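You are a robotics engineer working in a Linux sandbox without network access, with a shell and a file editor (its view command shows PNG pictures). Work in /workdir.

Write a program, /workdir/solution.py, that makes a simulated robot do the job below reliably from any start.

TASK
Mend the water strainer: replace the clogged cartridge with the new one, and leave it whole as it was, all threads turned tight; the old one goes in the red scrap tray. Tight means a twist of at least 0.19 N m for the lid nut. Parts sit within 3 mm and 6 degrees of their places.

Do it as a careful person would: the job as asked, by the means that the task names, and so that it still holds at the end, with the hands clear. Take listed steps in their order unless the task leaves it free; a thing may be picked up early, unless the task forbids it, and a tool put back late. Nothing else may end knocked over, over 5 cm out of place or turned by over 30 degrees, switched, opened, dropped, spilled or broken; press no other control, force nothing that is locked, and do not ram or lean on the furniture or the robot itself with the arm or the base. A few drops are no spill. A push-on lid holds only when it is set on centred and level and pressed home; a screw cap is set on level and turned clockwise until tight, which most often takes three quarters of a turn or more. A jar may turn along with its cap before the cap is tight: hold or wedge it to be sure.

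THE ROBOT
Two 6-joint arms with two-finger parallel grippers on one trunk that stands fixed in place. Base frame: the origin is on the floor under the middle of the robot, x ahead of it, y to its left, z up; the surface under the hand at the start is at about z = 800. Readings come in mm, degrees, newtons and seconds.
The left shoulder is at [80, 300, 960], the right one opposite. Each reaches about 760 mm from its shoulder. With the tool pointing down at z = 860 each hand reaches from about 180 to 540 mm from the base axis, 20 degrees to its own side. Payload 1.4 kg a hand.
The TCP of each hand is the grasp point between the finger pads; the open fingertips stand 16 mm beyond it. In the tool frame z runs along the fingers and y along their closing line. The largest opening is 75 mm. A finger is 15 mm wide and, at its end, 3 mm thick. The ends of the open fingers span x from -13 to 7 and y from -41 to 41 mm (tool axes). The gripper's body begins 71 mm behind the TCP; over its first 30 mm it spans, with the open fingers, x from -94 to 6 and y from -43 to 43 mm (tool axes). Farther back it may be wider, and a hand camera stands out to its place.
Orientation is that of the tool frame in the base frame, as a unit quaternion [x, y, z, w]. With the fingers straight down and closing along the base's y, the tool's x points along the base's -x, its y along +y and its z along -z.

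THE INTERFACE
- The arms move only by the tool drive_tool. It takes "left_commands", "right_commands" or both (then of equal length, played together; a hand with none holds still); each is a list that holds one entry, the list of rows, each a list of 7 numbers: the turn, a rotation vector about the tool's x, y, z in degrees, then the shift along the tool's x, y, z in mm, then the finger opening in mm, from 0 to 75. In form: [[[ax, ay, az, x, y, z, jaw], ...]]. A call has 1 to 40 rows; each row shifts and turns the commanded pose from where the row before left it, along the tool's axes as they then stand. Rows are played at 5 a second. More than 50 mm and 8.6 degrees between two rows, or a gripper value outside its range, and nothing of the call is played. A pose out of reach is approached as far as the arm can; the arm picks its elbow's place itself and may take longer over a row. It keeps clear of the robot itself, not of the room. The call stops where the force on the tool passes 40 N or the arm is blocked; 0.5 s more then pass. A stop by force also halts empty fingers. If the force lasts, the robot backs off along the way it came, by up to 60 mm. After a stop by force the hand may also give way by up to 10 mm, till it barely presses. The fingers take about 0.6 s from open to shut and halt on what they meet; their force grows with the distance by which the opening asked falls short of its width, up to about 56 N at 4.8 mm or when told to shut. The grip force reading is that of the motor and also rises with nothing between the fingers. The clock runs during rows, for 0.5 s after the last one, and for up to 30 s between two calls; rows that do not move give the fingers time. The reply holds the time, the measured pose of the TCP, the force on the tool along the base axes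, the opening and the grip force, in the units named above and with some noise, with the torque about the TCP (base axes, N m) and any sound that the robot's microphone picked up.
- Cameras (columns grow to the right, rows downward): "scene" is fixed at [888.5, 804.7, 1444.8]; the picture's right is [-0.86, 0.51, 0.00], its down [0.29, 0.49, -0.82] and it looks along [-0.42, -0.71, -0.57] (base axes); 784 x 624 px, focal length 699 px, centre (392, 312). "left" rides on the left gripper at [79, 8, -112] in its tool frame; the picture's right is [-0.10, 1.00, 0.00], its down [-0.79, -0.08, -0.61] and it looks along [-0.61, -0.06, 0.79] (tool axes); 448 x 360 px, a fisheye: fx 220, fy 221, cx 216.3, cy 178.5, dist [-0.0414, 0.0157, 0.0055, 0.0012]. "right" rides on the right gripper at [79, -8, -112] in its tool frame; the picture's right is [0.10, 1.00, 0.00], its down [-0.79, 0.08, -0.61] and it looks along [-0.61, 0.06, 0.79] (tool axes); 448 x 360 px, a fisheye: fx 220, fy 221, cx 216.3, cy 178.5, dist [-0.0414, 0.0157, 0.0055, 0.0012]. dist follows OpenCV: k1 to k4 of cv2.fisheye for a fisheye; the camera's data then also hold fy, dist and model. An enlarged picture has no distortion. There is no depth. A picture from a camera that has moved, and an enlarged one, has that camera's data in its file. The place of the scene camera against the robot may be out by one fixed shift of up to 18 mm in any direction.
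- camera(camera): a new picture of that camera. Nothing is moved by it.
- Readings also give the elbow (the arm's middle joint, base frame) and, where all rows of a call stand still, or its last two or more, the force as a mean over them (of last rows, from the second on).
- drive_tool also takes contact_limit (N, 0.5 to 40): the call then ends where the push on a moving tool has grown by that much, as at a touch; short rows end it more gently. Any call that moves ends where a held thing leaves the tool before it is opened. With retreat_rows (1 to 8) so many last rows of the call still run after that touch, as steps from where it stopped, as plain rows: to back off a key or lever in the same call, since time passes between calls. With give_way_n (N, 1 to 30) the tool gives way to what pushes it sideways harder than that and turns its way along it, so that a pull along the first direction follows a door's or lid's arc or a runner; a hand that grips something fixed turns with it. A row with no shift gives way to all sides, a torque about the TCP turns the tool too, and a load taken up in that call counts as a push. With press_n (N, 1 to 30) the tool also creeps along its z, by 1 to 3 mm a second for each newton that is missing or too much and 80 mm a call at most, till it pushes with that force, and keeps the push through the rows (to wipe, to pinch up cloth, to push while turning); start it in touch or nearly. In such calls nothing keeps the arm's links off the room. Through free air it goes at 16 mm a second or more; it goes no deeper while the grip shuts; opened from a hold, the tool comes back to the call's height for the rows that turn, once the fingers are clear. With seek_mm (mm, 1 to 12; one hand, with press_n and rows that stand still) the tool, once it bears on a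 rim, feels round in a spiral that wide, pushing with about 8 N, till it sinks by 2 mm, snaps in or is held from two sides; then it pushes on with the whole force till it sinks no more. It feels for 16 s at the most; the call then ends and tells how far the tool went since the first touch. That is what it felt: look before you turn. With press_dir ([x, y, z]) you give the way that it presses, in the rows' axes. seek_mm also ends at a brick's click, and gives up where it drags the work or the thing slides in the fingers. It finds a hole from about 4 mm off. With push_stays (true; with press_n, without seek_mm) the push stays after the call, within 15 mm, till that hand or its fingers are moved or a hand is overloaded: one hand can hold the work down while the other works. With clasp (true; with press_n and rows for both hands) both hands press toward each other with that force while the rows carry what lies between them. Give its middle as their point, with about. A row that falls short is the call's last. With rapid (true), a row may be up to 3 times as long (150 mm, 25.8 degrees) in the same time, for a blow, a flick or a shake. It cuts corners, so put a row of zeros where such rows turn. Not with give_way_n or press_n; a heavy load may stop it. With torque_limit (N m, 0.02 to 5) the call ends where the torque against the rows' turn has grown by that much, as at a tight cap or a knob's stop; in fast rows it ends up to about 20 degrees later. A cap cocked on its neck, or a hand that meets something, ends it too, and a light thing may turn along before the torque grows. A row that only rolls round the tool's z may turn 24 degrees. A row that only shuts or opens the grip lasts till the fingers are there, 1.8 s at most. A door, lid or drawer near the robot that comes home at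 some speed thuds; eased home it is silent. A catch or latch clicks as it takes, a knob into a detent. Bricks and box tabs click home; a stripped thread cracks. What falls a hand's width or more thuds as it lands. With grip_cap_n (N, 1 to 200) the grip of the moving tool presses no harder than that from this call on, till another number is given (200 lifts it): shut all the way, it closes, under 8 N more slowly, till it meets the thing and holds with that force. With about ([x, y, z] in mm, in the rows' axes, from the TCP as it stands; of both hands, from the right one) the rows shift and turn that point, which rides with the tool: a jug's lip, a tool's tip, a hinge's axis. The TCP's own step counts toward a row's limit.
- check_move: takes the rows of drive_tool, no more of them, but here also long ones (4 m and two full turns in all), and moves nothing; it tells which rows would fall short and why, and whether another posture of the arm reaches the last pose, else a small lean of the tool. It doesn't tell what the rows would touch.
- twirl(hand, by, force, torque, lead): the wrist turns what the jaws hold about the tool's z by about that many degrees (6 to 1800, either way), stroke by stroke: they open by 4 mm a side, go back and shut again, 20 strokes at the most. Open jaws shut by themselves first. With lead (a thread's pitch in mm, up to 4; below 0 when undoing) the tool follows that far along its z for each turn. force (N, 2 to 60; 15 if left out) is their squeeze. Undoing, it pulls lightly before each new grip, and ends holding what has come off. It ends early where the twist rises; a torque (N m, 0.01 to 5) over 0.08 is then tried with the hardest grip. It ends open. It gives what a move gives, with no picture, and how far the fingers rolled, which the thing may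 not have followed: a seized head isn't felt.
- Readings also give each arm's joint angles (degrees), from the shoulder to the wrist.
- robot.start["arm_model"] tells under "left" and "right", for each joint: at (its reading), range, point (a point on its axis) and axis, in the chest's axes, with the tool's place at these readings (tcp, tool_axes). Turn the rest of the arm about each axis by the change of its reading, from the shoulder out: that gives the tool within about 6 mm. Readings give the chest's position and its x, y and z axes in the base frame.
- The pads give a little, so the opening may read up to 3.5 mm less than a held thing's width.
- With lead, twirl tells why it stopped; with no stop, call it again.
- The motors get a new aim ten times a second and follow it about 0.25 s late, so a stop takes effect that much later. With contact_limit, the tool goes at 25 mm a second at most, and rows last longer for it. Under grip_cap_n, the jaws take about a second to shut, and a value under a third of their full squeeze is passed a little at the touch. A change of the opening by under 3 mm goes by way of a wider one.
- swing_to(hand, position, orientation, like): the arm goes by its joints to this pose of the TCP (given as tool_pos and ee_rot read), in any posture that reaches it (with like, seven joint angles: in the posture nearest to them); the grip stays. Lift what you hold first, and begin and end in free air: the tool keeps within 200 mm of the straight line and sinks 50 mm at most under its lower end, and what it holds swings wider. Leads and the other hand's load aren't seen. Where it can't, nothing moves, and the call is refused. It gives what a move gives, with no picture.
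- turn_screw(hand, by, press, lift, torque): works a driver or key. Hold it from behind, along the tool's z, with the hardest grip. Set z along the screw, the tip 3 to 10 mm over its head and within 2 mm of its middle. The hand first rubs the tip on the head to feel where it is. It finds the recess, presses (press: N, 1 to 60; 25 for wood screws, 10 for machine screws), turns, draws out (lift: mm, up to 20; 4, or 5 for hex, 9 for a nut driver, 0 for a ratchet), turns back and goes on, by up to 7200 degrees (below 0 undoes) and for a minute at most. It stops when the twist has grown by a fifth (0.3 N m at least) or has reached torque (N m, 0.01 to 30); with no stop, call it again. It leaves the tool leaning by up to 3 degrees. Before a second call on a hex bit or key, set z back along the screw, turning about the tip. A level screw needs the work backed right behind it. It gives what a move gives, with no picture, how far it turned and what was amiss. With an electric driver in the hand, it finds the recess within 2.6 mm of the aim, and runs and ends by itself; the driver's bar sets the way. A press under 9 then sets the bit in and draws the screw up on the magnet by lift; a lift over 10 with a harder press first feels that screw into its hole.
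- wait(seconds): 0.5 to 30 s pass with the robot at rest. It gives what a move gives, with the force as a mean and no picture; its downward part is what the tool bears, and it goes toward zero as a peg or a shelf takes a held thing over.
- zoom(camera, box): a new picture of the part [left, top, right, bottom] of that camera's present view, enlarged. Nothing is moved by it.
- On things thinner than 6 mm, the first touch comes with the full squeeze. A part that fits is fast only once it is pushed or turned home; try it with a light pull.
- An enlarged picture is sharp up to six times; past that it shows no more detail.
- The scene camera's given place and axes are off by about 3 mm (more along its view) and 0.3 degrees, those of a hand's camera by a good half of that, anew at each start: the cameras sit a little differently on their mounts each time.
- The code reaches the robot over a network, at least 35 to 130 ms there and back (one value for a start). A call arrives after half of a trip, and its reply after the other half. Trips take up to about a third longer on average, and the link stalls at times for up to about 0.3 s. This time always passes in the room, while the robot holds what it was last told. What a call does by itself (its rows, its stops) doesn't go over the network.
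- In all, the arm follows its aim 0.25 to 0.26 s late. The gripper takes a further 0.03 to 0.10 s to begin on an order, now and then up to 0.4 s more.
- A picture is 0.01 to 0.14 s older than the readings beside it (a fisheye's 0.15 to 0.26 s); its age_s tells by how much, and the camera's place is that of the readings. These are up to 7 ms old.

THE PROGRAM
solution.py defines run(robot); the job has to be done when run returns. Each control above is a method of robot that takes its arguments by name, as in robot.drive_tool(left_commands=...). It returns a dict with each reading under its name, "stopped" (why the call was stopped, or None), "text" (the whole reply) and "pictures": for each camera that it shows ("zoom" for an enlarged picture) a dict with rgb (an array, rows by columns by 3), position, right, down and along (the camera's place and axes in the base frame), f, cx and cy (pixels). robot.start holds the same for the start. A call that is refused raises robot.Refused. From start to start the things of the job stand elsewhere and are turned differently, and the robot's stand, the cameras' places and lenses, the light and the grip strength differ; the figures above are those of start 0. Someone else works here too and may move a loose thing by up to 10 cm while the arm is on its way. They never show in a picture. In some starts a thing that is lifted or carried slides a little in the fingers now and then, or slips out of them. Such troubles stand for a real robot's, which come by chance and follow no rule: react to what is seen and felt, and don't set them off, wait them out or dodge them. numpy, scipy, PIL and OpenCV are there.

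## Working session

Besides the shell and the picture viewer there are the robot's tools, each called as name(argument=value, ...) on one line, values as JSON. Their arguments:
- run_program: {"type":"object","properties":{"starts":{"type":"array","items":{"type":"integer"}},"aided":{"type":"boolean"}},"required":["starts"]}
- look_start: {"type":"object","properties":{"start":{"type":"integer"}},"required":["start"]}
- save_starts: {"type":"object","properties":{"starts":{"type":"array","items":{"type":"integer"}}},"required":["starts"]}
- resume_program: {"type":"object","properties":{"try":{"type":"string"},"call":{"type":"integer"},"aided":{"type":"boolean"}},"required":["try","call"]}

Start 0 reads:
t: 0.0
left_tool_pos: [306.5, 296.7, 1028.6]
left_ee_rot: [0.009, 1.0, -0.006, 0.004]
left_ft_force: [-0.1, 1.4, -1.1]
left_ft_torque: [0.0, 0.03, 0.01]
left_grip_width: 75.0
left_grasp_force: 0.2
left_joint angles: [0.4, 4.4, 0.0, 88.7, 86.3, 89.3, -0.6]
left_elbow: [101.6, 299.7, 1222.4]
right_tool_pos: [310.1, -244.2, 1030.6]
right_ee_rot: [-0.003, 1.0, 0.005, 0.003]
right_ft_force: [-0.1, -1.4, 0.7]
right_ft_torque: [0.01, -0.01, 0.0]
right_grip_width: 75.0
right_grasp_force: 0.1
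right_joint angles: [10.5, 6.6, 0.0, 85.9, 87.1, 89.5, 10.2]
right_elbow: [108.5, -293.2, 1221.3]
chest position: [0.1, 0.1, 960.0]
chest axes: [[1.0, -0.0002, 0.0], [0.0002, 1.0, 0.0], [0.0, 0.0, 1.0]]
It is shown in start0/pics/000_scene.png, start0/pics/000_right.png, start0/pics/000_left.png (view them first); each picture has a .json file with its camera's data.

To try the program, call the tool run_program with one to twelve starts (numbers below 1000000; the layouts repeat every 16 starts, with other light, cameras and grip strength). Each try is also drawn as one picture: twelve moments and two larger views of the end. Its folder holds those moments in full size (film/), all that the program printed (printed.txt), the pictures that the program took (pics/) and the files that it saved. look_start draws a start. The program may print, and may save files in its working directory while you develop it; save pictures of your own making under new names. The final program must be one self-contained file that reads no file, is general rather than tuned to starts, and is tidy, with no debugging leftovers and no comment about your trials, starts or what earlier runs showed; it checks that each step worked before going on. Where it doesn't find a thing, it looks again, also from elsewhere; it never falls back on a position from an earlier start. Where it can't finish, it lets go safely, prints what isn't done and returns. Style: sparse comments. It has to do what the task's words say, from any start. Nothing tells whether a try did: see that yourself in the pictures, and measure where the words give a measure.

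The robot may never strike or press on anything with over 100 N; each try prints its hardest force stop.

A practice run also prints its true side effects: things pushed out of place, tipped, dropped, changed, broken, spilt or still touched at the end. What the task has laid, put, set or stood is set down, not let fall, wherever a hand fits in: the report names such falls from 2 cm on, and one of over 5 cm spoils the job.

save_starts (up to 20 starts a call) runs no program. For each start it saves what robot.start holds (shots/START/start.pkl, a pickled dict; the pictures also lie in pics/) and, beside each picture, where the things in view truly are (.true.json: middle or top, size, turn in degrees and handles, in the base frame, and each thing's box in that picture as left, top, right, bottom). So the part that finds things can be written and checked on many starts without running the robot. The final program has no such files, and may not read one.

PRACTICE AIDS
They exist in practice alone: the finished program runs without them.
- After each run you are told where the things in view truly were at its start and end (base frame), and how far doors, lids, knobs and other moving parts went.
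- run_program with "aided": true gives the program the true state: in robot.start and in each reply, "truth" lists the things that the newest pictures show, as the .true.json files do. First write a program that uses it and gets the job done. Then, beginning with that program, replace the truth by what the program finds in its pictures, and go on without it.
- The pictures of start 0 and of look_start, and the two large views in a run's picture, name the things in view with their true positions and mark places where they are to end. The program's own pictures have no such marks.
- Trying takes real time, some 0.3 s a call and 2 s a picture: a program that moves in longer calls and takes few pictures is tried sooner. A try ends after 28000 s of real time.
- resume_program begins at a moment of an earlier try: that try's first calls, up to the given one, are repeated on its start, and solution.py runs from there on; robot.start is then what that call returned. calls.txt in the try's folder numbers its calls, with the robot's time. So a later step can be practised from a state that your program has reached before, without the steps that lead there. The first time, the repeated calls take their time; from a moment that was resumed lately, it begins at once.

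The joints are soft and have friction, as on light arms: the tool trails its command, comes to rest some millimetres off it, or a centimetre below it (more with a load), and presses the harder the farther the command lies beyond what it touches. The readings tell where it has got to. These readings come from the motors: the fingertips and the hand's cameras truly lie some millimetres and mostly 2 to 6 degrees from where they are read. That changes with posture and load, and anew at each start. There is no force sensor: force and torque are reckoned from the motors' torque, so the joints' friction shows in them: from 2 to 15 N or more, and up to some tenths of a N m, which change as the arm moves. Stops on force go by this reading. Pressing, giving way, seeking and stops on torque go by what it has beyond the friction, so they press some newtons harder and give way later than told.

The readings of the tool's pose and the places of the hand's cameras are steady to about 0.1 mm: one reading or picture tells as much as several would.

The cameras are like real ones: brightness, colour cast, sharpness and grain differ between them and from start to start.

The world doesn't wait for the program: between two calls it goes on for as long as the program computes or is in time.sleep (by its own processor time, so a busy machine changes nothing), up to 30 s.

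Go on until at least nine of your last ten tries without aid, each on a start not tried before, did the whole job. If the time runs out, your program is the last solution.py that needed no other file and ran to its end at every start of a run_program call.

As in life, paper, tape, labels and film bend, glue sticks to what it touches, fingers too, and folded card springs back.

```bash
cd /workdir; ls -laR . | head -50; cat start0/pics/*.json; nproc; python3 -c "import cv2, scipy, numpy; print(cv2.__version__, scipy.__version__, numpy.__version__)"; pip list 2>/dev/null
```

```text
.:
total 16
drwxr-xr-x  4 agent agent 4096 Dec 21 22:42 .
drwxr-xr-x 22 root  root  4096 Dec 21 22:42 ..
drwxr-xr-x  2 agent agent 4096 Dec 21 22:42 pics
drwxr-xr-x  3 agent agent 4096 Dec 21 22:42 start0

./pics:
total 8
drwxr-xr-x 2 agent agent 4096 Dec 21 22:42 .
drwxr-xr-x 4 agent agent 4096 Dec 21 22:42 ..

./start0:
total 12
drwxr-xr-x 3 agent agent 4096 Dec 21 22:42 .
drwxr-xr-x 4 agent agent 4096 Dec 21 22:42 ..
drwxr-xr-x 2 agent agent 4096 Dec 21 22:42 pics

./start0/pics:
total 1164
drwxr-xr-x 2 agent agent   4096 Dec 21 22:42 .
drwxr-xr-x 3 agent agent   4096 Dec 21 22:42 ..
-rw-r--r-- 1 agent agent    272 Jan  1  1970 000_left.json
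-rw-r--r-- 1 agent agent 239827 Jan  1  1970 000_left.png
-rw-r--r-- 1 agent agent    273 Jan  1  1970 000_right.json
-rw-r--r-- 1 agent agent 228637 Jan  1  1970 000_right.png
-rw-r--r-- 1 agent agent    196 Jan  1  1970 000_scene.json
-rw-r--r-- 1 agent agent 696982 Jan  1  1970 000_scene.png
{"position": [226.9, 307.6, 1140.4], "right": [0.1137, 0.9935, -0.0118], "down": [0.7799, -0.0819, 0.6206], "along": [0.6155, -0.0798, -0.784], "f": 220.0, "cx": 216.3, "cy": 178.5, "fy": 221.0, "dist": [-0.0414, 0.0157, 0.0055, 0.0012], "model": "fisheye", "age_s": 0.22}{"position": [229.9, -252.8, 1142.7], "right": [-0.1041, 0.9945, 0.0091], "down": [0.7828, 0.0763, 0.6175], "along": [0.6135, 0.0714, -0.7865], "f": 220.0, "cx": 216.3, "cy": 178.5, "fy": 221.0, "dist": [-0.0414, 0.0157, 0.0055, 0.0012], "model": "fisheye", "age_s": 0.215}{"position": [888.5, 804.7, 1444.8], "right": [-0.8575, 0.5145, 0.0], "down": [0.2923, 0.4872, -0.8229], "along": [-0.4233, -0.7057, -0.5682], "f": 698.6, "cx": 392.0, "cy": 312.0, "age_s": 0.114}2
4.12.0 1.16.1 2.3.5
```

View /workdir/start0/pics/000_scene.png

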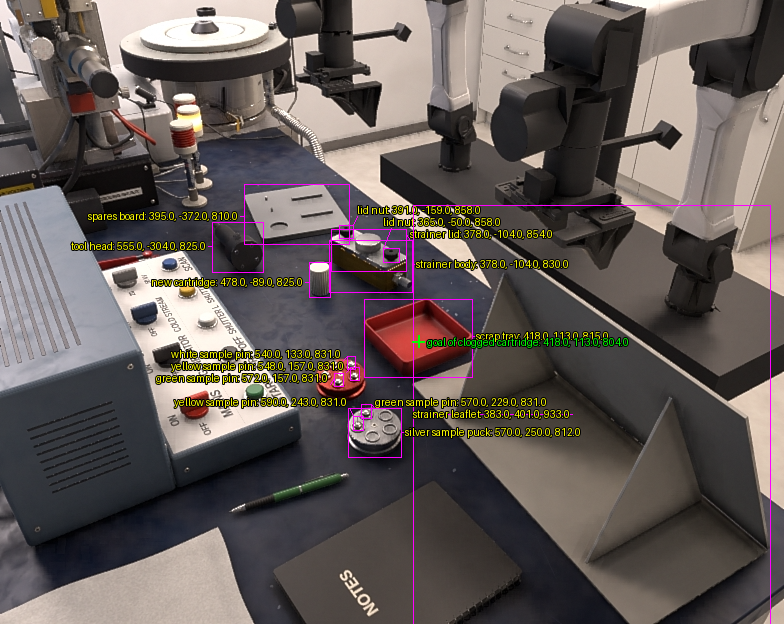

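View /workdir/start0/pics/000_right.png

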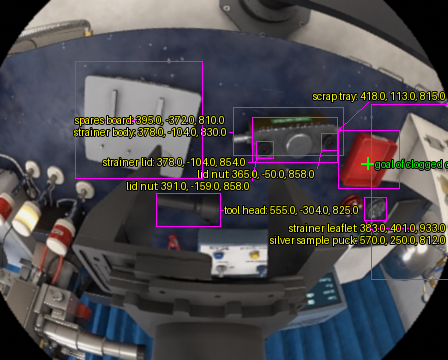

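View /workdir/start0/pics/000_left.png

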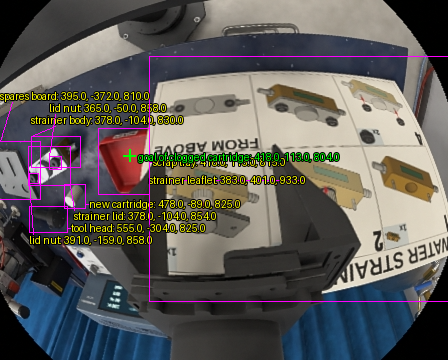

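save_starts(starts=[0,1,2,3,4,5,6,7,8,9,10,11,12,13,14,15])

```text
shots/0: start.pkl, pics/000_scene.true.json, pics/000_right.true.json, pics/000_left.true.json
shots/1: start.pkl, pics/000_scene.true.json, pics/000_right.true.json, pics/000_left.true.json
shots/2: start.pkl, pics/000_scene.true.json, pics/000_right.true.json, pics/000_left.true.json
shots/3: start.pkl, pics/000_scene.true.json, pics/000_right.true.json, pics/000_left.true.json
shots/4: start.pkl, pics/000_scene.true.json, pics/000_right.true.json, pics/000_left.true.json
shots/5: start.pkl, pics/000_scene.true.json, pics/000_right.true.json, pics/000_left.true.json
shots/6: start.pkl, pics/000_scene.true.json, pics/000_right.true.json, pics/000_left.true.json
shots/7: start.pkl, pics/000_scene.true.json, pics/000_right.true.json, pics/000_left.true.json
shots/8: start.pkl, pics/000_scene.true.json, pics/000_right.true.json, pics/000_left.true.json
shots/9: start.pkl, pics/000_scene.true.json, pics/000_right.true.json, pics/000_left.true.json
shots/10: start.pkl, pics/000_scene.true.json, pics/000_right.true.json, pics/000_left.true.json
shots/11: start.pkl, pics/000_scene.true.json, pics/000_right.true.json, pics/000_left.true.json
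shots/12: start.pkl, pics/000_scene.true.json, pics/000_right.true.json, pics/000_left.true.json
shots/13: start.pkl, pics/000_scene.true.json, pics/000_right.true.json, pics/000_left.true.json
shots/14: start.pkl, pics/000_scene.true.json, pics/000_right.true.json, pics/000_left.true.json
shots/15: start.pkl, pics/000_scene.true.json, pics/000_right.true.json, pics/000_left.true.json
```

```bash
cd /workdir; ls shots/0 shots/0/pics; cat shots/0/pics/000_scene.true.json; python3 -c "
import pickle
s=pickle.load(open('shots/0/start.pkl','rb'))
for k,v in s.items():
    if k!='pictures': print(k, v)
for k,v in s['pictures'].items(): print(k,{a:(b if a!='rgb' else b.shape) for a,b in v.items()})
"
```

```text
shots/0:
pics
start.pkl

shots/0/pics:
000_left.json
000_left.png
000_left.true.json
000_right.json
000_right.png
000_right.true.json
000_scene.json
000_scene.png
000_scene.true.json
{"time_s": 0.0, "things": [{"name": "strainer body", "centre": [378.0, -104.0, 830.0], "size": [200.0, 52.0, 61.0], "yaw": -77.0, "tilt": 0, "foot_top_z": [800.0, 861.0], "box": [329, 240, 412, 292]}, {"name": "new cartridge", "centre": [478.0, -89.0, 825.0], "size": [32.0, 32.0, 50.0], "yaw": 152.0, "tilt": 0, "foot_top_z": [800.0, 850.0], "box": [309, 262, 330, 297]}, {"name": "strainer lid", "centre": [378.0, -104.0, 854.0], "size": [140.0, 52.0, 24.0], "yaw": -77.0, "tilt": 0, "foot_top_z": [842.0, 866.0], "box": [331, 229, 406, 271]}, {"name": "lid nut", "centre": [365.0, -50.0, 858.0], "size": [25.0, 25.0, 16.0], "yaw": -77.0, "tilt": 0, "foot_top_z": [850.0, 866.0], "box": [383, 248, 399, 262]}, {"name": "lid nut", "centre": [391.0, -159.0, 858.0], "size": [25.0, 25.0, 16.0], "yaw": -77.0, "tilt": 0, "foot_top_z": [850.0, 866.0], "box": [339, 225, 353, 238]}, {"name": "red scrap tray",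 "top": [418.0, 113.0, 804.0], "size": [108.0, 108.0], "yaw": -89.0}, {"name": "strainer leaflet", "centre": [383.0, 401.0, 933.0], "size": [420.0, 193.0, 265.0], "yaw": -92.0, "tilt": 0, "foot_top_z": [800.0, 1065.0], "box": [413, 205, 770, 624]}, {"name": "spares board", "centre": [395.0, -372.0, 810.0], "size": [200.0, 170.0, 20.0], "yaw": -101.0, "tilt": 0, "foot_top_z": [800.0, 820.0], "box": [244, 184, 349, 244]}, {"name": "scrap tray", "centre": [418.0, 113.0, 815.0], "size": [120.0, 120.0, 30.0], "yaw": -89.0, "tilt": 0, "foot_top_z": [800.0, 830.0], "box": [364, 299, 472, 377]}, {"name": "tool head", "centre": [555.0, -304.0, 825.0], "size": [66.0, 57.0, 185.0], "yaw": 147.0, "tilt": 83, "foot_top_z": [776.0, 873.0], "box": [212, 222, 263, 272]}, {"name": "green sample pin", "centre": [570.0, 229.0, 831.0], "size": [12.0, 12.0, 18.0], "yaw": -90.0, "tilt": 0, "foot_top_z": [822.0, 840.0], "box": [361, 404, 371, 418]}, {"name": "yellow sample pin", "centre": [548.0, 157.0, 831.0], "size": [12.0, 12.0, 18.0], "yaw": -90.0, "tilt": 0, "foot_top_z": [822.0, 840.0], "box": [350, 367, 359, 380]}, {"name": "silver sample puck", "centre": [570.0, 250.0, 812.0], "size": [67.0, 67.0, 25.0], "yaw": -90.0, "tilt": 0, "foot_top_z": [800.0, 825.0], "box": [348, 408, 401, 457]}, {"name": "white sample pin", "centre": [540.0, 133.0, 831.0], "size": [12.0, 12.0, 18.0], "yaw": -90.0, "tilt": 0, "foot_top_z": [822.0, 840.0], "box": [347, 356, 355, 369]}, {"name": "yellow sample pin", "centre": [590.0, 243.0, 831.0], "size": [12.0, 12.0, 18.0], "yaw": -90.0, "tilt": 0, "foot_top_z": [822.0, 840.0], "box": [353, 416, 363, 430]}, {"name": "green sample pin", "centre": [572.0, 157.0, 831.0], "size": [12.0, 12.0, 18.0], "yaw": -90.0, "tilt": 0, "foot_top_z": [822.0, 840.0], "box": [334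, 373, 343, 386]}]}stopped None
text t: 0.0
left_tool_pos: [306.5, 296.7, 1028.6]
left_ee_rot: [0.009, 1.0, -0.006, 0.004]
left_ft_force: [-0.1, 1.4, -1.1]
left_ft_torque: [0.0, 0.03, 0.01]
left_grip_width: 75.0
left_grasp_force: 0.2
left_joint angles: [0.4, 4.4, 0.0, 88.7, 86.3, 89.3, -0.6]
left_elbow: [101.6, 299.7, 1222.4]
right_tool_pos: [310.1, -244.2, 1030.6]
right_ee_rot: [-0.003, 1.0, 0.005, 0.003]
right_ft_force: [-0.1, -1.4, 0.7]
right_ft_torque: [0.01, -0.01, 0.0]
right_grip_width: 75.0
right_grasp_force: 0.1
right_joint angles: [10.5, 6.6, 0.0, 85.9, 87.1, 89.5, 10.2]
right_elbow: [108.5, -293.2, 1221.3]
chest position: [0.1, 0.1, 960.0]
chest axes: [[1.0, -0.0002, 0.0], [0.0002, 1.0, 0.0], [0.0, 0.0, 1.0]]
t 0.0
left_tool_pos [306.5, 296.7, 1028.6]
left_ee_rot [0.009, 1.0, -0.006, 0.004]
left_ft_force [-0.1, 1.4, -1.1]
left_ft_torque [0.0, 0.03, 0.01]
left_grip_width 75.0
left_grasp_force 0.2
left_joint angles [0.4, 4.4, 0.0, 88.7, 86.3, 89.3, -0.6]
left_elbow [101.6, 299.7, 1222.4]
right_tool_pos [310.1, -244.2, 1030.6]
right_ee_rot [-0.003, 1.0, 0.005, 0.003]
right_ft_force [-0.1, -1.4, 0.7]
right_ft_torque [0.01, -0.01, 0.0]
right_grip_width 75.0
right_grasp_force 0.1
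right_joint angles [10.5, 6.6, 0.0, 85.9, 87.1, 89.5, 10.2]
right_elbow [108.5, -293.2, 1221.3]
chest position [0.1, 0.1, 960.0]
chest axes [[1.0, -0.0002, 0.0], [0.0002, 1.0, 0.0], [0.0, 0.0, 1.0]]
arm_model {'left': {'at': [0.37, 4.44, 0.0, 88.74, 86.32, 89.28, -0.6], 'range': [[-148.0, 173.0], [-88.0, 118.0], [0.0, 0.0], [2.0, 175.0], [-88.0, 88.0], [2.0, 178.0], [-118.0, 118.0]], 'point': [[60.0, 300.0, -40.9], [80.0, 299.8, 0.0], [80.0, 299.8, 0.0], [100.4, 299.7, 263.2], [348.4, 298.1, 309.5], [388.5, 297.9, 235.9], [349.3, 297.7, 200.2]], 'axis': [[0.0, 0.0, -1.0], [0.0064, 1.0, 0.0], [0.0, 0.0, 0.0], [0.0064, 1.0, 0.0], [0.0064, 1.0, 0.0], [0.9999, -0.0064, 0.0087], [-0.0086, 0.0127, 0.9999]], 'slides': [False, False, False, False, False, False, False], 'tcp': [306.5, 296.8, 68.8], 'tool_axes': [[-0.9998, 0.0168, -0.0089], [0.0169, 0.9998, -0.0125], [0.0086, -0.0127, -0.9999]]}, 'right': {'at': [10.52, 6.61, 0.0, 85.93, 87.06, 89.48, 10.17], 'range': [[-148.0, 173.0], [-88.0, 118.0], [0.0, 0.0], [2.0, 175.0], [-88.0, 88.0], [2.0, 178.0], [-118.0, 118.0]], 'point': [[60.0, -300.0, -40.9], [79.7, -296.3, 0.0], [79.7, -296.3, 0.0], [109.5, -290.8, 262.2], [352.8, -245.6, 311.3], [392.1, -238.3, 237.6], [353.5, -245.2, 202.0]], 'axis': [[0.0, 0.0, 1.0], [-0.1826, 0.9832, 0.0], [0.0, 0.0, 0.0], [-0.1826, 0.9832, 0.0], [-0.1826, 0.9832, 0.0], [-0.9832, -0.1826, -0.007], [0.0053, 0.0102, -0.9999]], 'slides': [False, False, False, False, False, False, False], 'tcp': [310.2, -244.1, 70.8], 'tool_axes': [[-1.0, -0.0062, -0.0053], [-0.0063, 0.9999, 0.0101], [0.0053, 0.0102, -0.9999]]}}
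scene {'position': array([ 888.5,  804.7, 1444.8]), 'right': array([-0.8575,  0.5145,  0.    ]), 'down': array([ 0.2923,  0.4872, -0.8229]), 'along': array([-0.4233, -0.7057, -0.5682]), 'f': 698.6, 'cx': 392.0, 'cy': 312.0, 'age_s': 0.114, 'rgb': (624, 784, 3)}
right {'position': array([ 229.9, -252.8, 1142.7]), 'right': array([-0.1041,  0.9945,  0.0091]), 'down': array([0.7828, 0.0763, 0.6175]), 'along': array([ 0.6135,  0.0714, -0.7865]), 'f': 220.0, 'cx': 216.3, 'cy': 178.5, 'fy': 221.0, 'dist': array([-0.0414,  0.0157,  0.0055,  0.0012]), 'model': 'fisheye', 'age_s': 0.215, 'rgb': (360, 448, 3)}
left {'position': array([ 226.9,  307.6, 1140.4]), 'right': array([ 0.1137,  0.9935, -0.0118]), 'down': array([ 0.7799, -0.0819,  0.6206]), 'along': array([ 0.6155, -0.0798, -0.784 ]), 'f': 220.0, 'cx': 216.3, 'cy': 178.5, 'fy': 221.0, 'dist': array([-0.0414,  0.0157,  0.0055,  0.0012]), 'model': 'fisheye', 'age_s': 0.22, 'rgb': (360, 448, 3)}
```

```bash
cd /workdir; python3 -c "
import json,glob
for i in range(16):
    d={}
    for c in ['scene','left','right']:
        t=json.load(open(f'shots/{i}/pics/000_{c}.true.json'))
        if i==0 and c=='left': print(type(t))
        tt=t if isinstance(t,list) else t.get('things',t)
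        for o in tt:
            k=json.dumps({a:b for a,b in o.items() if a!='box'})
            d[k]=1
    print('---',i)
    for k in d:
        if any(w in k for w in ['strainer','nut','cartridge','tray','spares']): print(k)
" | head -60
```

```text
<class 'dict'>
--- 0
{"name": "strainer body", "centre": [378.0, -104.0, 830.0], "size": [200.0, 52.0, 61.0], "yaw": -77.0, "tilt": 0, "foot_top_z": [800.0, 861.0]}
{"name": "new cartridge", "centre": [478.0, -89.0, 825.0], "size": [32.0, 32.0, 50.0], "yaw": 152.0, "tilt": 0, "foot_top_z": [800.0, 850.0]}
{"name": "strainer lid", "centre": [378.0, -104.0, 854.0], "size": [140.0, 52.0, 24.0], "yaw": -77.0, "tilt": 0, "foot_top_z": [842.0, 866.0]}
{"name": "lid nut", "centre": [365.0, -50.0, 858.0], "size": [25.0, 25.0, 16.0], "yaw": -77.0, "tilt": 0, "foot_top_z": [850.0, 866.0]}
{"name": "lid nut", "centre": [391.0, -159.0, 858.0], "size": [25.0, 25.0, 16.0], "yaw": -77.0, "tilt": 0, "foot_top_z": [850.0, 866.0]}
{"name": "red scrap tray", "top": [418.0, 113.0, 804.0], "size": [108.0, 108.0], "yaw": -89.0}
{"name": "strainer leaflet", "centre": [383.0, 401.0, 933.0], "size": [420.0, 193.0, 265.0], "yaw": -92.0, "tilt": 0, "foot_top_z": [800.0, 1065.0]}
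{"name": "spares board", "centre": [395.0, -372.0, 810.0], "size": [200.0, 170.0, 20.0], "yaw": -101.0, "tilt": 0, "foot_top_z": [800.0, 820.0]}
{"name": "scrap tray", "centre": [418.0, 113.0, 815.0], "size": [120.0, 120.0, 30.0], "yaw": -89.0, "tilt": 0, "foot_top_z": [800.0, 830.0]}
--- 1
{"name": "strainer body", "centre": [436.0, -58.0, 830.0], "size": [200.0, 52.0, 61.0], "yaw": -61.0, "tilt": 0, "foot_top_z": [800.0, 861.0]}
{"name": "new cartridge", "centre": [543.0, -94.0, 825.0], "size": [32.0, 32.0, 50.0], "yaw": 14.0, "tilt": 0, "foot_top_z": [800.0, 850.0]}
{"name": "strainer lid", "centre": [436.0, -58.0, 854.0], "size": [140.0, 52.0, 24.0], "yaw": -61.0, "tilt": 0, "foot_top_z": [842.0, 866.0]}
{"name": "lid nut", "centre": [409.0, -9.0, 858.0], "size": [25.0, 25.0, 16.0], "yaw": -61.0, "tilt": 0, "foot_top_z": [850.0, 866.0]}
{"name": "lid nut", "centre": [463.0, -108.0, 858.0], "size": [25.0, 25.0, 16.0], "yaw": -61.0, "tilt": 0, "foot_top_z": [850.0, 866.0]}
{"name": "red scrap tray", "top": [511.0, 146.0, 804.0], "size": [108.0, 108.0], "yaw": -94.0}
{"name": "strainer leaflet", "centre": [465.0, 450.0, 933.0], "size": [420.0, 193.0, 265.0], "yaw": -85.0, "tilt": 0, "foot_top_z": [800.0, 1065.0]}
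{"name": "spares board", "centre": [463.0, -309.0, 810.0], "size": [200.0, 170.0, 20.0], "yaw": -94.0, "tilt": 0, "foot_top_z": [800.0, 820.0]}
{"name": "scrap tray", "centre": [511.0, 146.0, 815.0], "size": [120.0, 120.0, 30.0], "yaw": -94.0, "tilt": 0, "foot_top_z": [800.0, 830.0]}
--- 2
{"name": "strainer body", "centre": [441.0, -23.0, 830.0], "size": [200.0, 52.0, 61.0], "yaw": -125.0, "tilt": 0, "foot_top_z": [800.0, 861.0]}
{"name": "new cartridge", "centre": [297.0, 33.0, 825.0], "size": [32.0, 32.0, 50.0], "yaw": 166.0, "tilt": 0, "foot_top_z": [800.0, 850.0]}
{"name": "strainer lid", "centre": [441.0, -23.0, 854.0], "size": [140.0, 52.0, 24.0], "yaw": -125.0, "tilt": 0, "foot_top_z": [842.0, 866.0]}
{"name": "lid nut", "centre": [474.0, 23.0, 858.0], "size": [25.0, 25.0, 16.0], "yaw": -125.0, "tilt": 0, "foot_top_z": [850.0, 866.0]}
{"name": "lid nut", "centre": [409.0, -68.0, 858.0], "size": [25.0, 25.0, 16.0], "yaw": -125.0, "tilt": 0, "foot_top_z": [850.0, 866.0]}
{"name": "red scrap tray", "top": [405.0, 155.0, 804.0], "size": [108.0, 108.0], "yaw": -90.0}
{"name": "spares board", "centre": [366.0, -258.0, 810.0], "size": [200.0, 170.0, 20.0], "yaw": -73.0, "tilt": 0, "foot_top_z": [800.0, 820.0]}
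--- 3
{"name": "strainer body", "centre": [450.0, -50.0, 830.0], "size": [200.0, 52.0, 61.0], "yaw": -91.0, "tilt": 0, "foot_top_z": [800.0, 861.0]}
{"name": "new cartridge", "centre": [526.0, -233.0, 825.0], "size": [32.0, 32.0, 50.0], "yaw": -114.0, "tilt": 0, "foot_top_z": [800.0, 850.0]}
{"name": "strainer lid", "centre": [450.0, -50.0, 854.0], "size": [140.0, 52.0, 24.0], "yaw": -91.0, "tilt": 0, "foot_top_z": [842.0, 866.0]}
{"name": "lid nut", "centre": [451.0, 6.0, 858.0], "size": [25.0, 25.0, 16.0], "yaw": -91.0, "tilt": 0, "foot_top_z": [850.0, 866.0]}
{"name": "lid nut", "centre": [448.0, -106.0, 858.0], "size": [25.0, 25.0, 16.0], "yaw": -91.0, "tilt": 0, "foot_top_z": [850.0, 866.0]}
{"name": "red scrap tray", "top": [435.0, 131.0, 804.0], "size": [108.0, 108.0], "yaw": -89.0}
{"name": "strainer leaflet", "centre": [401.0, 443.0, 933.0], "size": [420.0, 193.0, 265.0], "yaw": -89.0, "tilt": 0, "foot_top_z": [800.0, 1065.0]}
{"name": "spares board", "centre": [395.0, -315.0, 810.0], "size": [200.0, 170.0, 20.0], "yaw": -90.0, "tilt": 0, "foot_top_z": [800.0, 820.0]}
{"name": "scrap tray", "centre": [435.0, 131.0, 815.0], "size": [120.0, 120.0, 30.0], "yaw": -89.0, "tilt": 0, "foot_top_z": [800.0, 830.0]}
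--- 4
{"name": "strainer body", "centre": [462.0, -107.0, 830.0], "size": [200.0, 52.0, 61.0], "yaw": -99.0, "tilt": 0, "foot_top_z": [800.0, 861.0]}
{"name": "new cartridge", "centre": [312.0, -47.0, 825.0], "size": [32.0, 32.0, 50.0], "yaw": -160.0, "tilt": 0, "foot_top_z": [800.0, 850.0]}
{"name": "strainer lid", "centre": [462.0, -107.0, 854.0], "size": [140.0, 52.0, 24.0], "yaw": -99.0, "tilt": 0, "foot_top_z": [842.0, 866.0]}
{"name": "lid nut", "centre": [470.0, -52.0, 858.0], "size": [25.0, 25.0, 16.0], "yaw": -99.0, "tilt": 0, "foot_top_z": [850.0, 866.0]}
{"name": "lid nut", "centre": [453.0, -162.0, 858.0], "size": [25.0, 25.0, 16.0], "yaw": -99.0, "tilt": 0, "foot_top_z": [850.0, 866.0]}
{"name": "red scrap tray", "top": [371.0, 102.0, 804.0], "size": [108.0, 108.0], "yaw": -97.0}
{"name": "strainer leaflet", "centre": [361.0, 402.0, 933.0], "size": [420.0, 193.0, 265.0], "yaw": -96.0, "tilt": 0, "foot_top_z": [800.0, 1065.0]}
{"name": "spares board", "centre": [392.0, -352.0, 810.0], "size": [200.0, 170.0, 20.0], "yaw": -89.0, "tilt": 0, "foot_top_z": [800.0, 820.0]}
{"name": "scrap tray", "centre": [371.0, 102.0, 815.0], "size": [120.0, 120.0, 30.0], "yaw": -97.0, "tilt": 0, "foot_top_z": [800.0, 830.0]}
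--- 5
{"name": "strainer body", "centre": [443.0, 91.0, 830.0], "size": [200.0, 52.0, 61.0], "yaw": -103.0, "tilt": 0, "foot_top_z": [800.0, 861.0]}
{"name": "new cartridge", "centre": [317.0, 32.0, 825.0], "size": [32.0, 32.0, 50.0], "yaw": 155.0, "tilt": 0, "foot_top_z": [800.0, 850.0]}
{"name": "strainer lid", "centre": [443.0, 91.0, 854.0], "size": [140.0, 52.0, 24.0], "yaw": -103.0, "tilt": 0, "foot_top_z": [842.0, 866.0]}
{"name": "lid nut", "centre": [455.0, 145.0, 858.0], "size": [25.0, 25.0, 16.0], "yaw": -103.0, "tilt": 0, "foot_top_z": [850.0, 866.0]}
{"name": "lid nut", "centre": [430.0, 36.0, 858.0], "size": [25.0, 25.0, 16.0], "yaw": -103.0, "tilt": 0, "foot_top_z": [850.0, 866.0]}
{"name": "red scrap tray", "top": [406.0, 288.0, 804.0], "size": [108.0, 108.0], "yaw": -100.0}
{"name": "spares board", "centre": [398.0, -171.0, 810.0], "size": [200.0, 170.0, 20.0], "yaw": -85.0, "tilt": 0, "foot_top_z": [800.0, 820.0]}
{"name": "scrap tray", "centre": [406.0, 288.0, 815.0], "size": [120.0, 120.0, 30.0], "yaw": -100.0, "tilt": 0, "foot_top_z": [800.0, 830.0]}
--- 6
{"name": "strainer body", "centre": [430.0, 13.0, 830.0], "size": [200.0, 52.0, 61.0], "yaw": -109.0, "tilt": 0, "foot_top_z": [800.0, 861.0]}Traceback (most recent call last):
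  File "<string>", line 14, in <module>
    if any(w in k for w in ['strainer','nut','cartridge','tray','spares']): print(k)
                                                                            ~~~~~^^^
BrokenPipeError: [Errno 32] Broken pipe
```

```bash
cd /workdir; mkdir -p v; cat > tools.py <<'E'
import json,pickle,numpy as np,cv2
def truth(i):
    d={}
    for c in ['scene','left','right']:
        for o in json.load(open(f'/workdir/shots/{i}/pics/000_{c}.true.json'))['things']:
            d[json.dumps({a:b for a,b in o.items() if a!='box'})]=o
    return list(d.values())
def start(i): return pickle.load(open(f'/workdir/shots/{i}/start.pkl','rb'))
def save(p,rgb): cv2.imwrite(p,np.ascontiguousarray(rgb[...,::-1]))
def tile(ims,n):
    h=max(i.shape[0] for i in ims);w=max(i.shape[1] for i in ims)
    r=(len(ims)+n-1)//n
    o=np.zeros((r*h,n*w,3),np.uint8)
    for k,i in enumerate(ims):
        if i.ndim==2:i=np.dstack([i]*3)
        o[k//n*h:k//n*h+i.shape[0],k%n*w:k%n*w+i.shape[1]]=i
    return o
E
python3 -c "
from tools import *
for i in range(16):
    T=truth(i); s=start(i)
    g=lambda n:[ (o.get('centre'),o['yaw']) for o in T if o['name']==n]
    print(i,'body',g('strainer body'),'new',g('new cartridge'),'tray',g('scrap tray'),'board',g('spares board'),'leaf',g('strainer leaflet'),s['left_tool_pos'],s['right_tool_pos'],s['pictures']['scene']['position'], s['chest position'])
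    print('    ',sorted(set(o['name'] for o in T)))
for k in range(4):
    save(f'v/sc{k}.png',tile([start(i)['pictures']['scene']['rgb'] for i in range(4*k,4*k+4)],2))
"
```

```text
0 body [([378.0, -104.0, 830.0], -77.0)] new [([478.0, -89.0, 825.0], 152.0)] tray [([418.0, 113.0, 815.0], -89.0)] board [([395.0, -372.0, 810.0], -101.0)] leaf [([383.0, 401.0, 933.0], -92.0)] [306.5, 296.7, 1028.6] [310.1, -244.2, 1030.6] [ 888.5  804.7 1444.8] [0.1, 0.1, 960.0]
     ['green sample pin', 'lid nut', 'new cartridge', 'red scrap tray', 'scrap tray', 'silver sample puck', 'spares board', 'strainer body', 'strainer leaflet', 'strainer lid', 'tool head', 'white sample pin', 'yellow sample pin']
1 body [([436.0, -58.0, 830.0], -61.0)] new [([543.0, -94.0, 825.0], 14.0)] tray [([511.0, 146.0, 815.0], -94.0)] board [([463.0, -309.0, 810.0], -94.0)] leaf [([465.0, 450.0, 933.0], -85.0)] [306.5, 300.2, 1031.7] [291.2, -171.1, 1033.2] [-214.4  784.1 1194.1] [-0.0, 0.0, 959.9]
     ['lid nut', 'new cartridge', 'red sample puck', 'red scrap tray', 'scrap tray', 'silver sample puck', 'spares board', 'strainer body', 'strainer leaflet', 'strainer lid', 'table top drawer', 'tool head']
2 body [([441.0, -23.0, 830.0], -125.0)] new [([297.0, 33.0, 825.0], 166.0)] tray [] board [([366.0, -258.0, 810.0], -73.0)] leaf [] [497.6, 300.3, 888.5] [397.1, -302.1, 883.9] [ 818.4  595.1 1703.7] [0.0, 0.1, 960.1]
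     ['blue sample pin', 'green sample pin', 'lid nut', 'new cartridge', 'red sample pin', 'red sample puck', 'red scrap tray', 'silver sample puck', 'spares board', 'strainer body', 'strainer lid', 'white sample pin', 'yellow sample pin']
3 body [([450.0, -50.0, 830.0], -91.0)] new [([526.0, -233.0, 825.0], -114.0)] tray [([435.0, 131.0, 815.0], -89.0)] board [([395.0, -315.0, 810.0], -90.0)] leaf [([401.0, 443.0, 933.0], -89.0)] [305.9, 300.7, 1028.1] [276.1, -191.2, 1031.0] [ 909.1  748.  1572.3] [0.1, -0.1, 960.0]
     ['green sample pin', 'lid nut', 'new cartridge', 'red sample pin', 'red sample puck', 'red scrap tray', 'scrap tray', 'silver sample puck', 'spares board', 'strainer body', 'strainer leaflet', 'strainer lid', 'white sample pin', 'yellow sample pin']
4 body [([462.0, -107.0, 830.0], -99.0)] new [([312.0, -47.0, 825.0], -160.0)] tray [([371.0, 102.0, 815.0], -97.0)] board [([392.0, -352.0, 810.0], -89.0)] leaf [([361.0, 402.0, 933.0], -96.0)] [306.6, 302.5, 1026.9] [316.7, -234.7, 1030.4] [ 946.1  656.7 1534. ] [-0.0, -0.0, 959.9]
     ['green sample pin', 'lid nut', 'new cartridge', 'red scrap tray', 'scrap tray', 'silver sample puck', 'spares board', 'strainer body', 'strainer leaflet', 'strainer lid', 'tool head', 'white sample pin', 'yellow sample pin']
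5 body [([443.0, 91.0, 830.0], -103.0)] new [([317.0, 32.0, 825.0], 155.0)] tray [([406.0, 288.0, 815.0], -100.0)] board [([398.0, -171.0, 810.0], -85.0)] leaf [] [304.6, 255.9, 1031.1] [396.8, -297.3, 884.2] [ 903.   696.5 1755.4] [0.1, -0.1, 959.9]
     ['left mirror knob', 'left shutter lamp', 'lid nut', 'new cartridge', 'red sample pin', 'red scrap tray', 'right shutter lamp', 'scrap tray', 'spares board', 'strainer body', 'strainer lid', 'tool head', 'white sample pin', 'x-ray lamp', 'yellow sample pin']
6 body [([430.0, 13.0, 830.0], -109.0)] new [([527.0, -182.0, 825.0], 171.0)] tray [([415.0, 208.0, 815.0], -88.0)] board [([403.0, -239.0, 810.0], -82.0)] leaf [] [250.9, 107.9, 1031.3] [246.1, -118.3, 1030.8] [1297.  -754.4 1246.1] [-0.1, -0.0, 960.1]
     ['lid nut', 'new cartridge', 'red sample puck', 'red scrap tray', 'scrap tray', 'spares board', 'strainer body', 'strainer lid', 'tool head']
7 body [([432.0, 11.0, 830.0], -70.0)] new [([456.0, -204.0, 831.0], -73.0)] tray [([409.0, 205.0, 815.0], -92.0)] board [([430.0, -274.0, 810.0], -73.0)] leaf [] [380.5, 222.4, 883.5] [396.7, -302.2, 884.6] [1220.5 -620.3 1726.5] [-0.2, 0.0, 960.1]
     ['blue sample pin', 'green sample pin', 'left shutter lamp', 'lid nut', 'new cartridge', 'red sample pin', 'red sample puck', 'red scrap tray', 'scrap tray', 'spares board', 'strainer body', 'strainer lid', 'tool head', 'white sample pin', 'yellow sample pin']
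8 body [([435.0, 1.0, 830.0], -74.0)] new [([296.0, 61.0, 825.0], 32.0)] tray [([344.0, 181.0, 815.0], -89.0)] board [([355.0, -254.0, 810.0], -81.0)] leaf [] [290.7, 163.0, 1030.2] [397.4, -300.5, 884.4] [ 992.  -396.8 1512.3] [-0.1, 0.0, 959.9]
     ['left mirror knob', 'left shutter lamp', 'lid nut', 'new cartridge', 'red sample pin', 'red scrap tray', 'right shutter lamp', 'scrap tray', 'spares board', 'strainer body', 'strainer lid', 'tool head', 'white sample pin', 'x-ray lamp', 'yellow sample pin']
9 body [([361.0, 25.0, 830.0], -29.0)] new [([479.0, -139.0, 825.0], 15.0)] tray [([411.0, 198.0, 815.0], -88.0)] board [([328.0, -168.0, 810.0], -90.0)] leaf [([358.0, 495.0, 933.0], -88.0)] [283.8, 177.5, 1031.2] [248.3, -114.8, 1031.3] [ 971.7  743.1 1531.7] [-0.3, 0.0, 959.9]
     ['blue sample pin', 'green sample pin', 'lid nut', 'new cartridge', 'red sample pin', 'red sample puck', 'red scrap tray', 'scrap tray', 'spares board', 'strainer body', 'strainer leaflet', 'strainer lid', 'tool head', 'white sample pin', 'yellow sample pin']
10 body [([460.0, 116.0, 830.0], -103.0)] new [([478.0, -31.0, 825.0], -51.0)] tray [([389.0, 300.0, 815.0], -93.0)] board [([409.0, -156.0, 810.0], -89.0)] leaf [] [314.6, 281.1, 1031.2] [397.9, -300.8, 884.5] [ 968.2  709.7 1735.2] [0.0, -0.3, 959.9]
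     ['left mirror knob', 'left shutter lamp', 'lid nut', 'new cartridge', 'red sample pin', 'red scrap tray', 'right shutter lamp', 'scrap tray', 'spares board', 'strainer body', 'strainer lid', 'tool head', 'white sample pin', 'x-ray lamp', 'yellow sample pin']
11 body [([402.0, 49.0, 830.0], -47.0)] new [([529.0, 4.0, 825.0], -101.0)] tray [([392.0, 242.0, 815.0], -106.0)] board [([395.0, -216.0, 810.0], -94.0)] leaf [] [277.3, 184.9, 1031.6] [396.8, -303.3, 883.7] [ 872.1  825.4 1619.6] [0.1, -0.0, 960.0]
     ['left mirror knob', 'left shutter lamp', 'lid nut', 'new cartridge', 'red sample pin', 'red scrap tray', 'right shutter lamp', 'scrap tray', 'spares board', 'strainer body', 'strainer lid', 'tool head', 'white sample pin', 'x-ray lamp', 'yellow sample pin']
12 body [([470.0, 17.0, 830.0], -124.0)] new [([477.0, -264.0, 825.0], -174.0)] tray [([399.0, 200.0, 815.0], -95.0)] board [([334.0, -199.0, 810.0], -92.0)] leaf [] [251.6, 110.7, 1030.4] [314.3, -299.6, 1026.6] [ 924.2  714.8 1626.8] [-0.1, 0.1, 959.9]
     ['left mirror knob', 'left shutter lamp', 'lid nut', 'new cartridge', 'red sample pin', 'red scrap tray', 'right shutter lamp', 'scrap tray', 'spares board', 'strainer body', 'strainer lid', 'tool head', 'white sample pin', 'x-ray lamp', 'yellow sample pin']
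13 body [([472.0, 77.0, 830.0], -120.0)] new [([392.0, -111.0, 831.0], -97.0)] tray [([369.0, 265.0, 815.0], -104.0)] board [([340.0, -165.0, 810.0], -97.0)] leaf [] [312.9, 238.8, 1030.5] [397.3, -300.1, 884.1] [ 909.9  919.1 1519.2] [0.1, -0.0, 959.8]
     ['left mirror knob', 'left shutter lamp', 'lid nut', 'new cartridge', 'red sample pin', 'red scrap tray', 'right shutter lamp', 'scrap tray', 'spares board', 'strainer body', 'strainer lid', 'tool head', 'white sample pin', 'x-ray lamp', 'yellow sample pin']
14 body [([375.0, 6.0, 830.0], -107.0)] new [([464.0, 20.0, 825.0], 3.0)] tray [([341.0, 218.0, 815.0], -91.0)] board [([383.0, -274.0, 810.0], -103.0)] leaf [] [249.9, 107.9, 1031.4] [397.1, -303.3, 884.6] [ 984.3  735.  1546.2] [-0.1, 0.1, 960.0]
     ['left mirror knob', 'left shutter lamp', 'lid nut', 'new cartridge', 'red sample pin', 'red scrap tray', 'right shutter lamp', 'scan button', 'scrap tray', 'spares board', 'strainer body', 'strainer lid', 'tool head', 'white sample pin', 'x-ray lamp']
15 body [([394.0, 101.0, 830.0], -65.0)] new [([525.0, 29.0, 825.0], 172.0)] tray [([496.0, 285.0, 815.0], -95.0)] board [([423.0, -145.0, 810.0], -71.0)] leaf [] [272.9, 196.2, 1030.9] [396.5, -300.7, 883.9] [ 902.6  967.9 1493.4] [-0.0, 0.2, 960.1]
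     ['left mirror knob', 'left shutter lamp', 'lid nut', 'new cartridge', 'red sample pin', 'red scrap tray', 'right shutter lamp', 'scrap tray', 'small spot lamp', 'spares board', 'strainer body', 'strainer lid', 'tool head', 'white sample pin', 'x-ray lamp']
```

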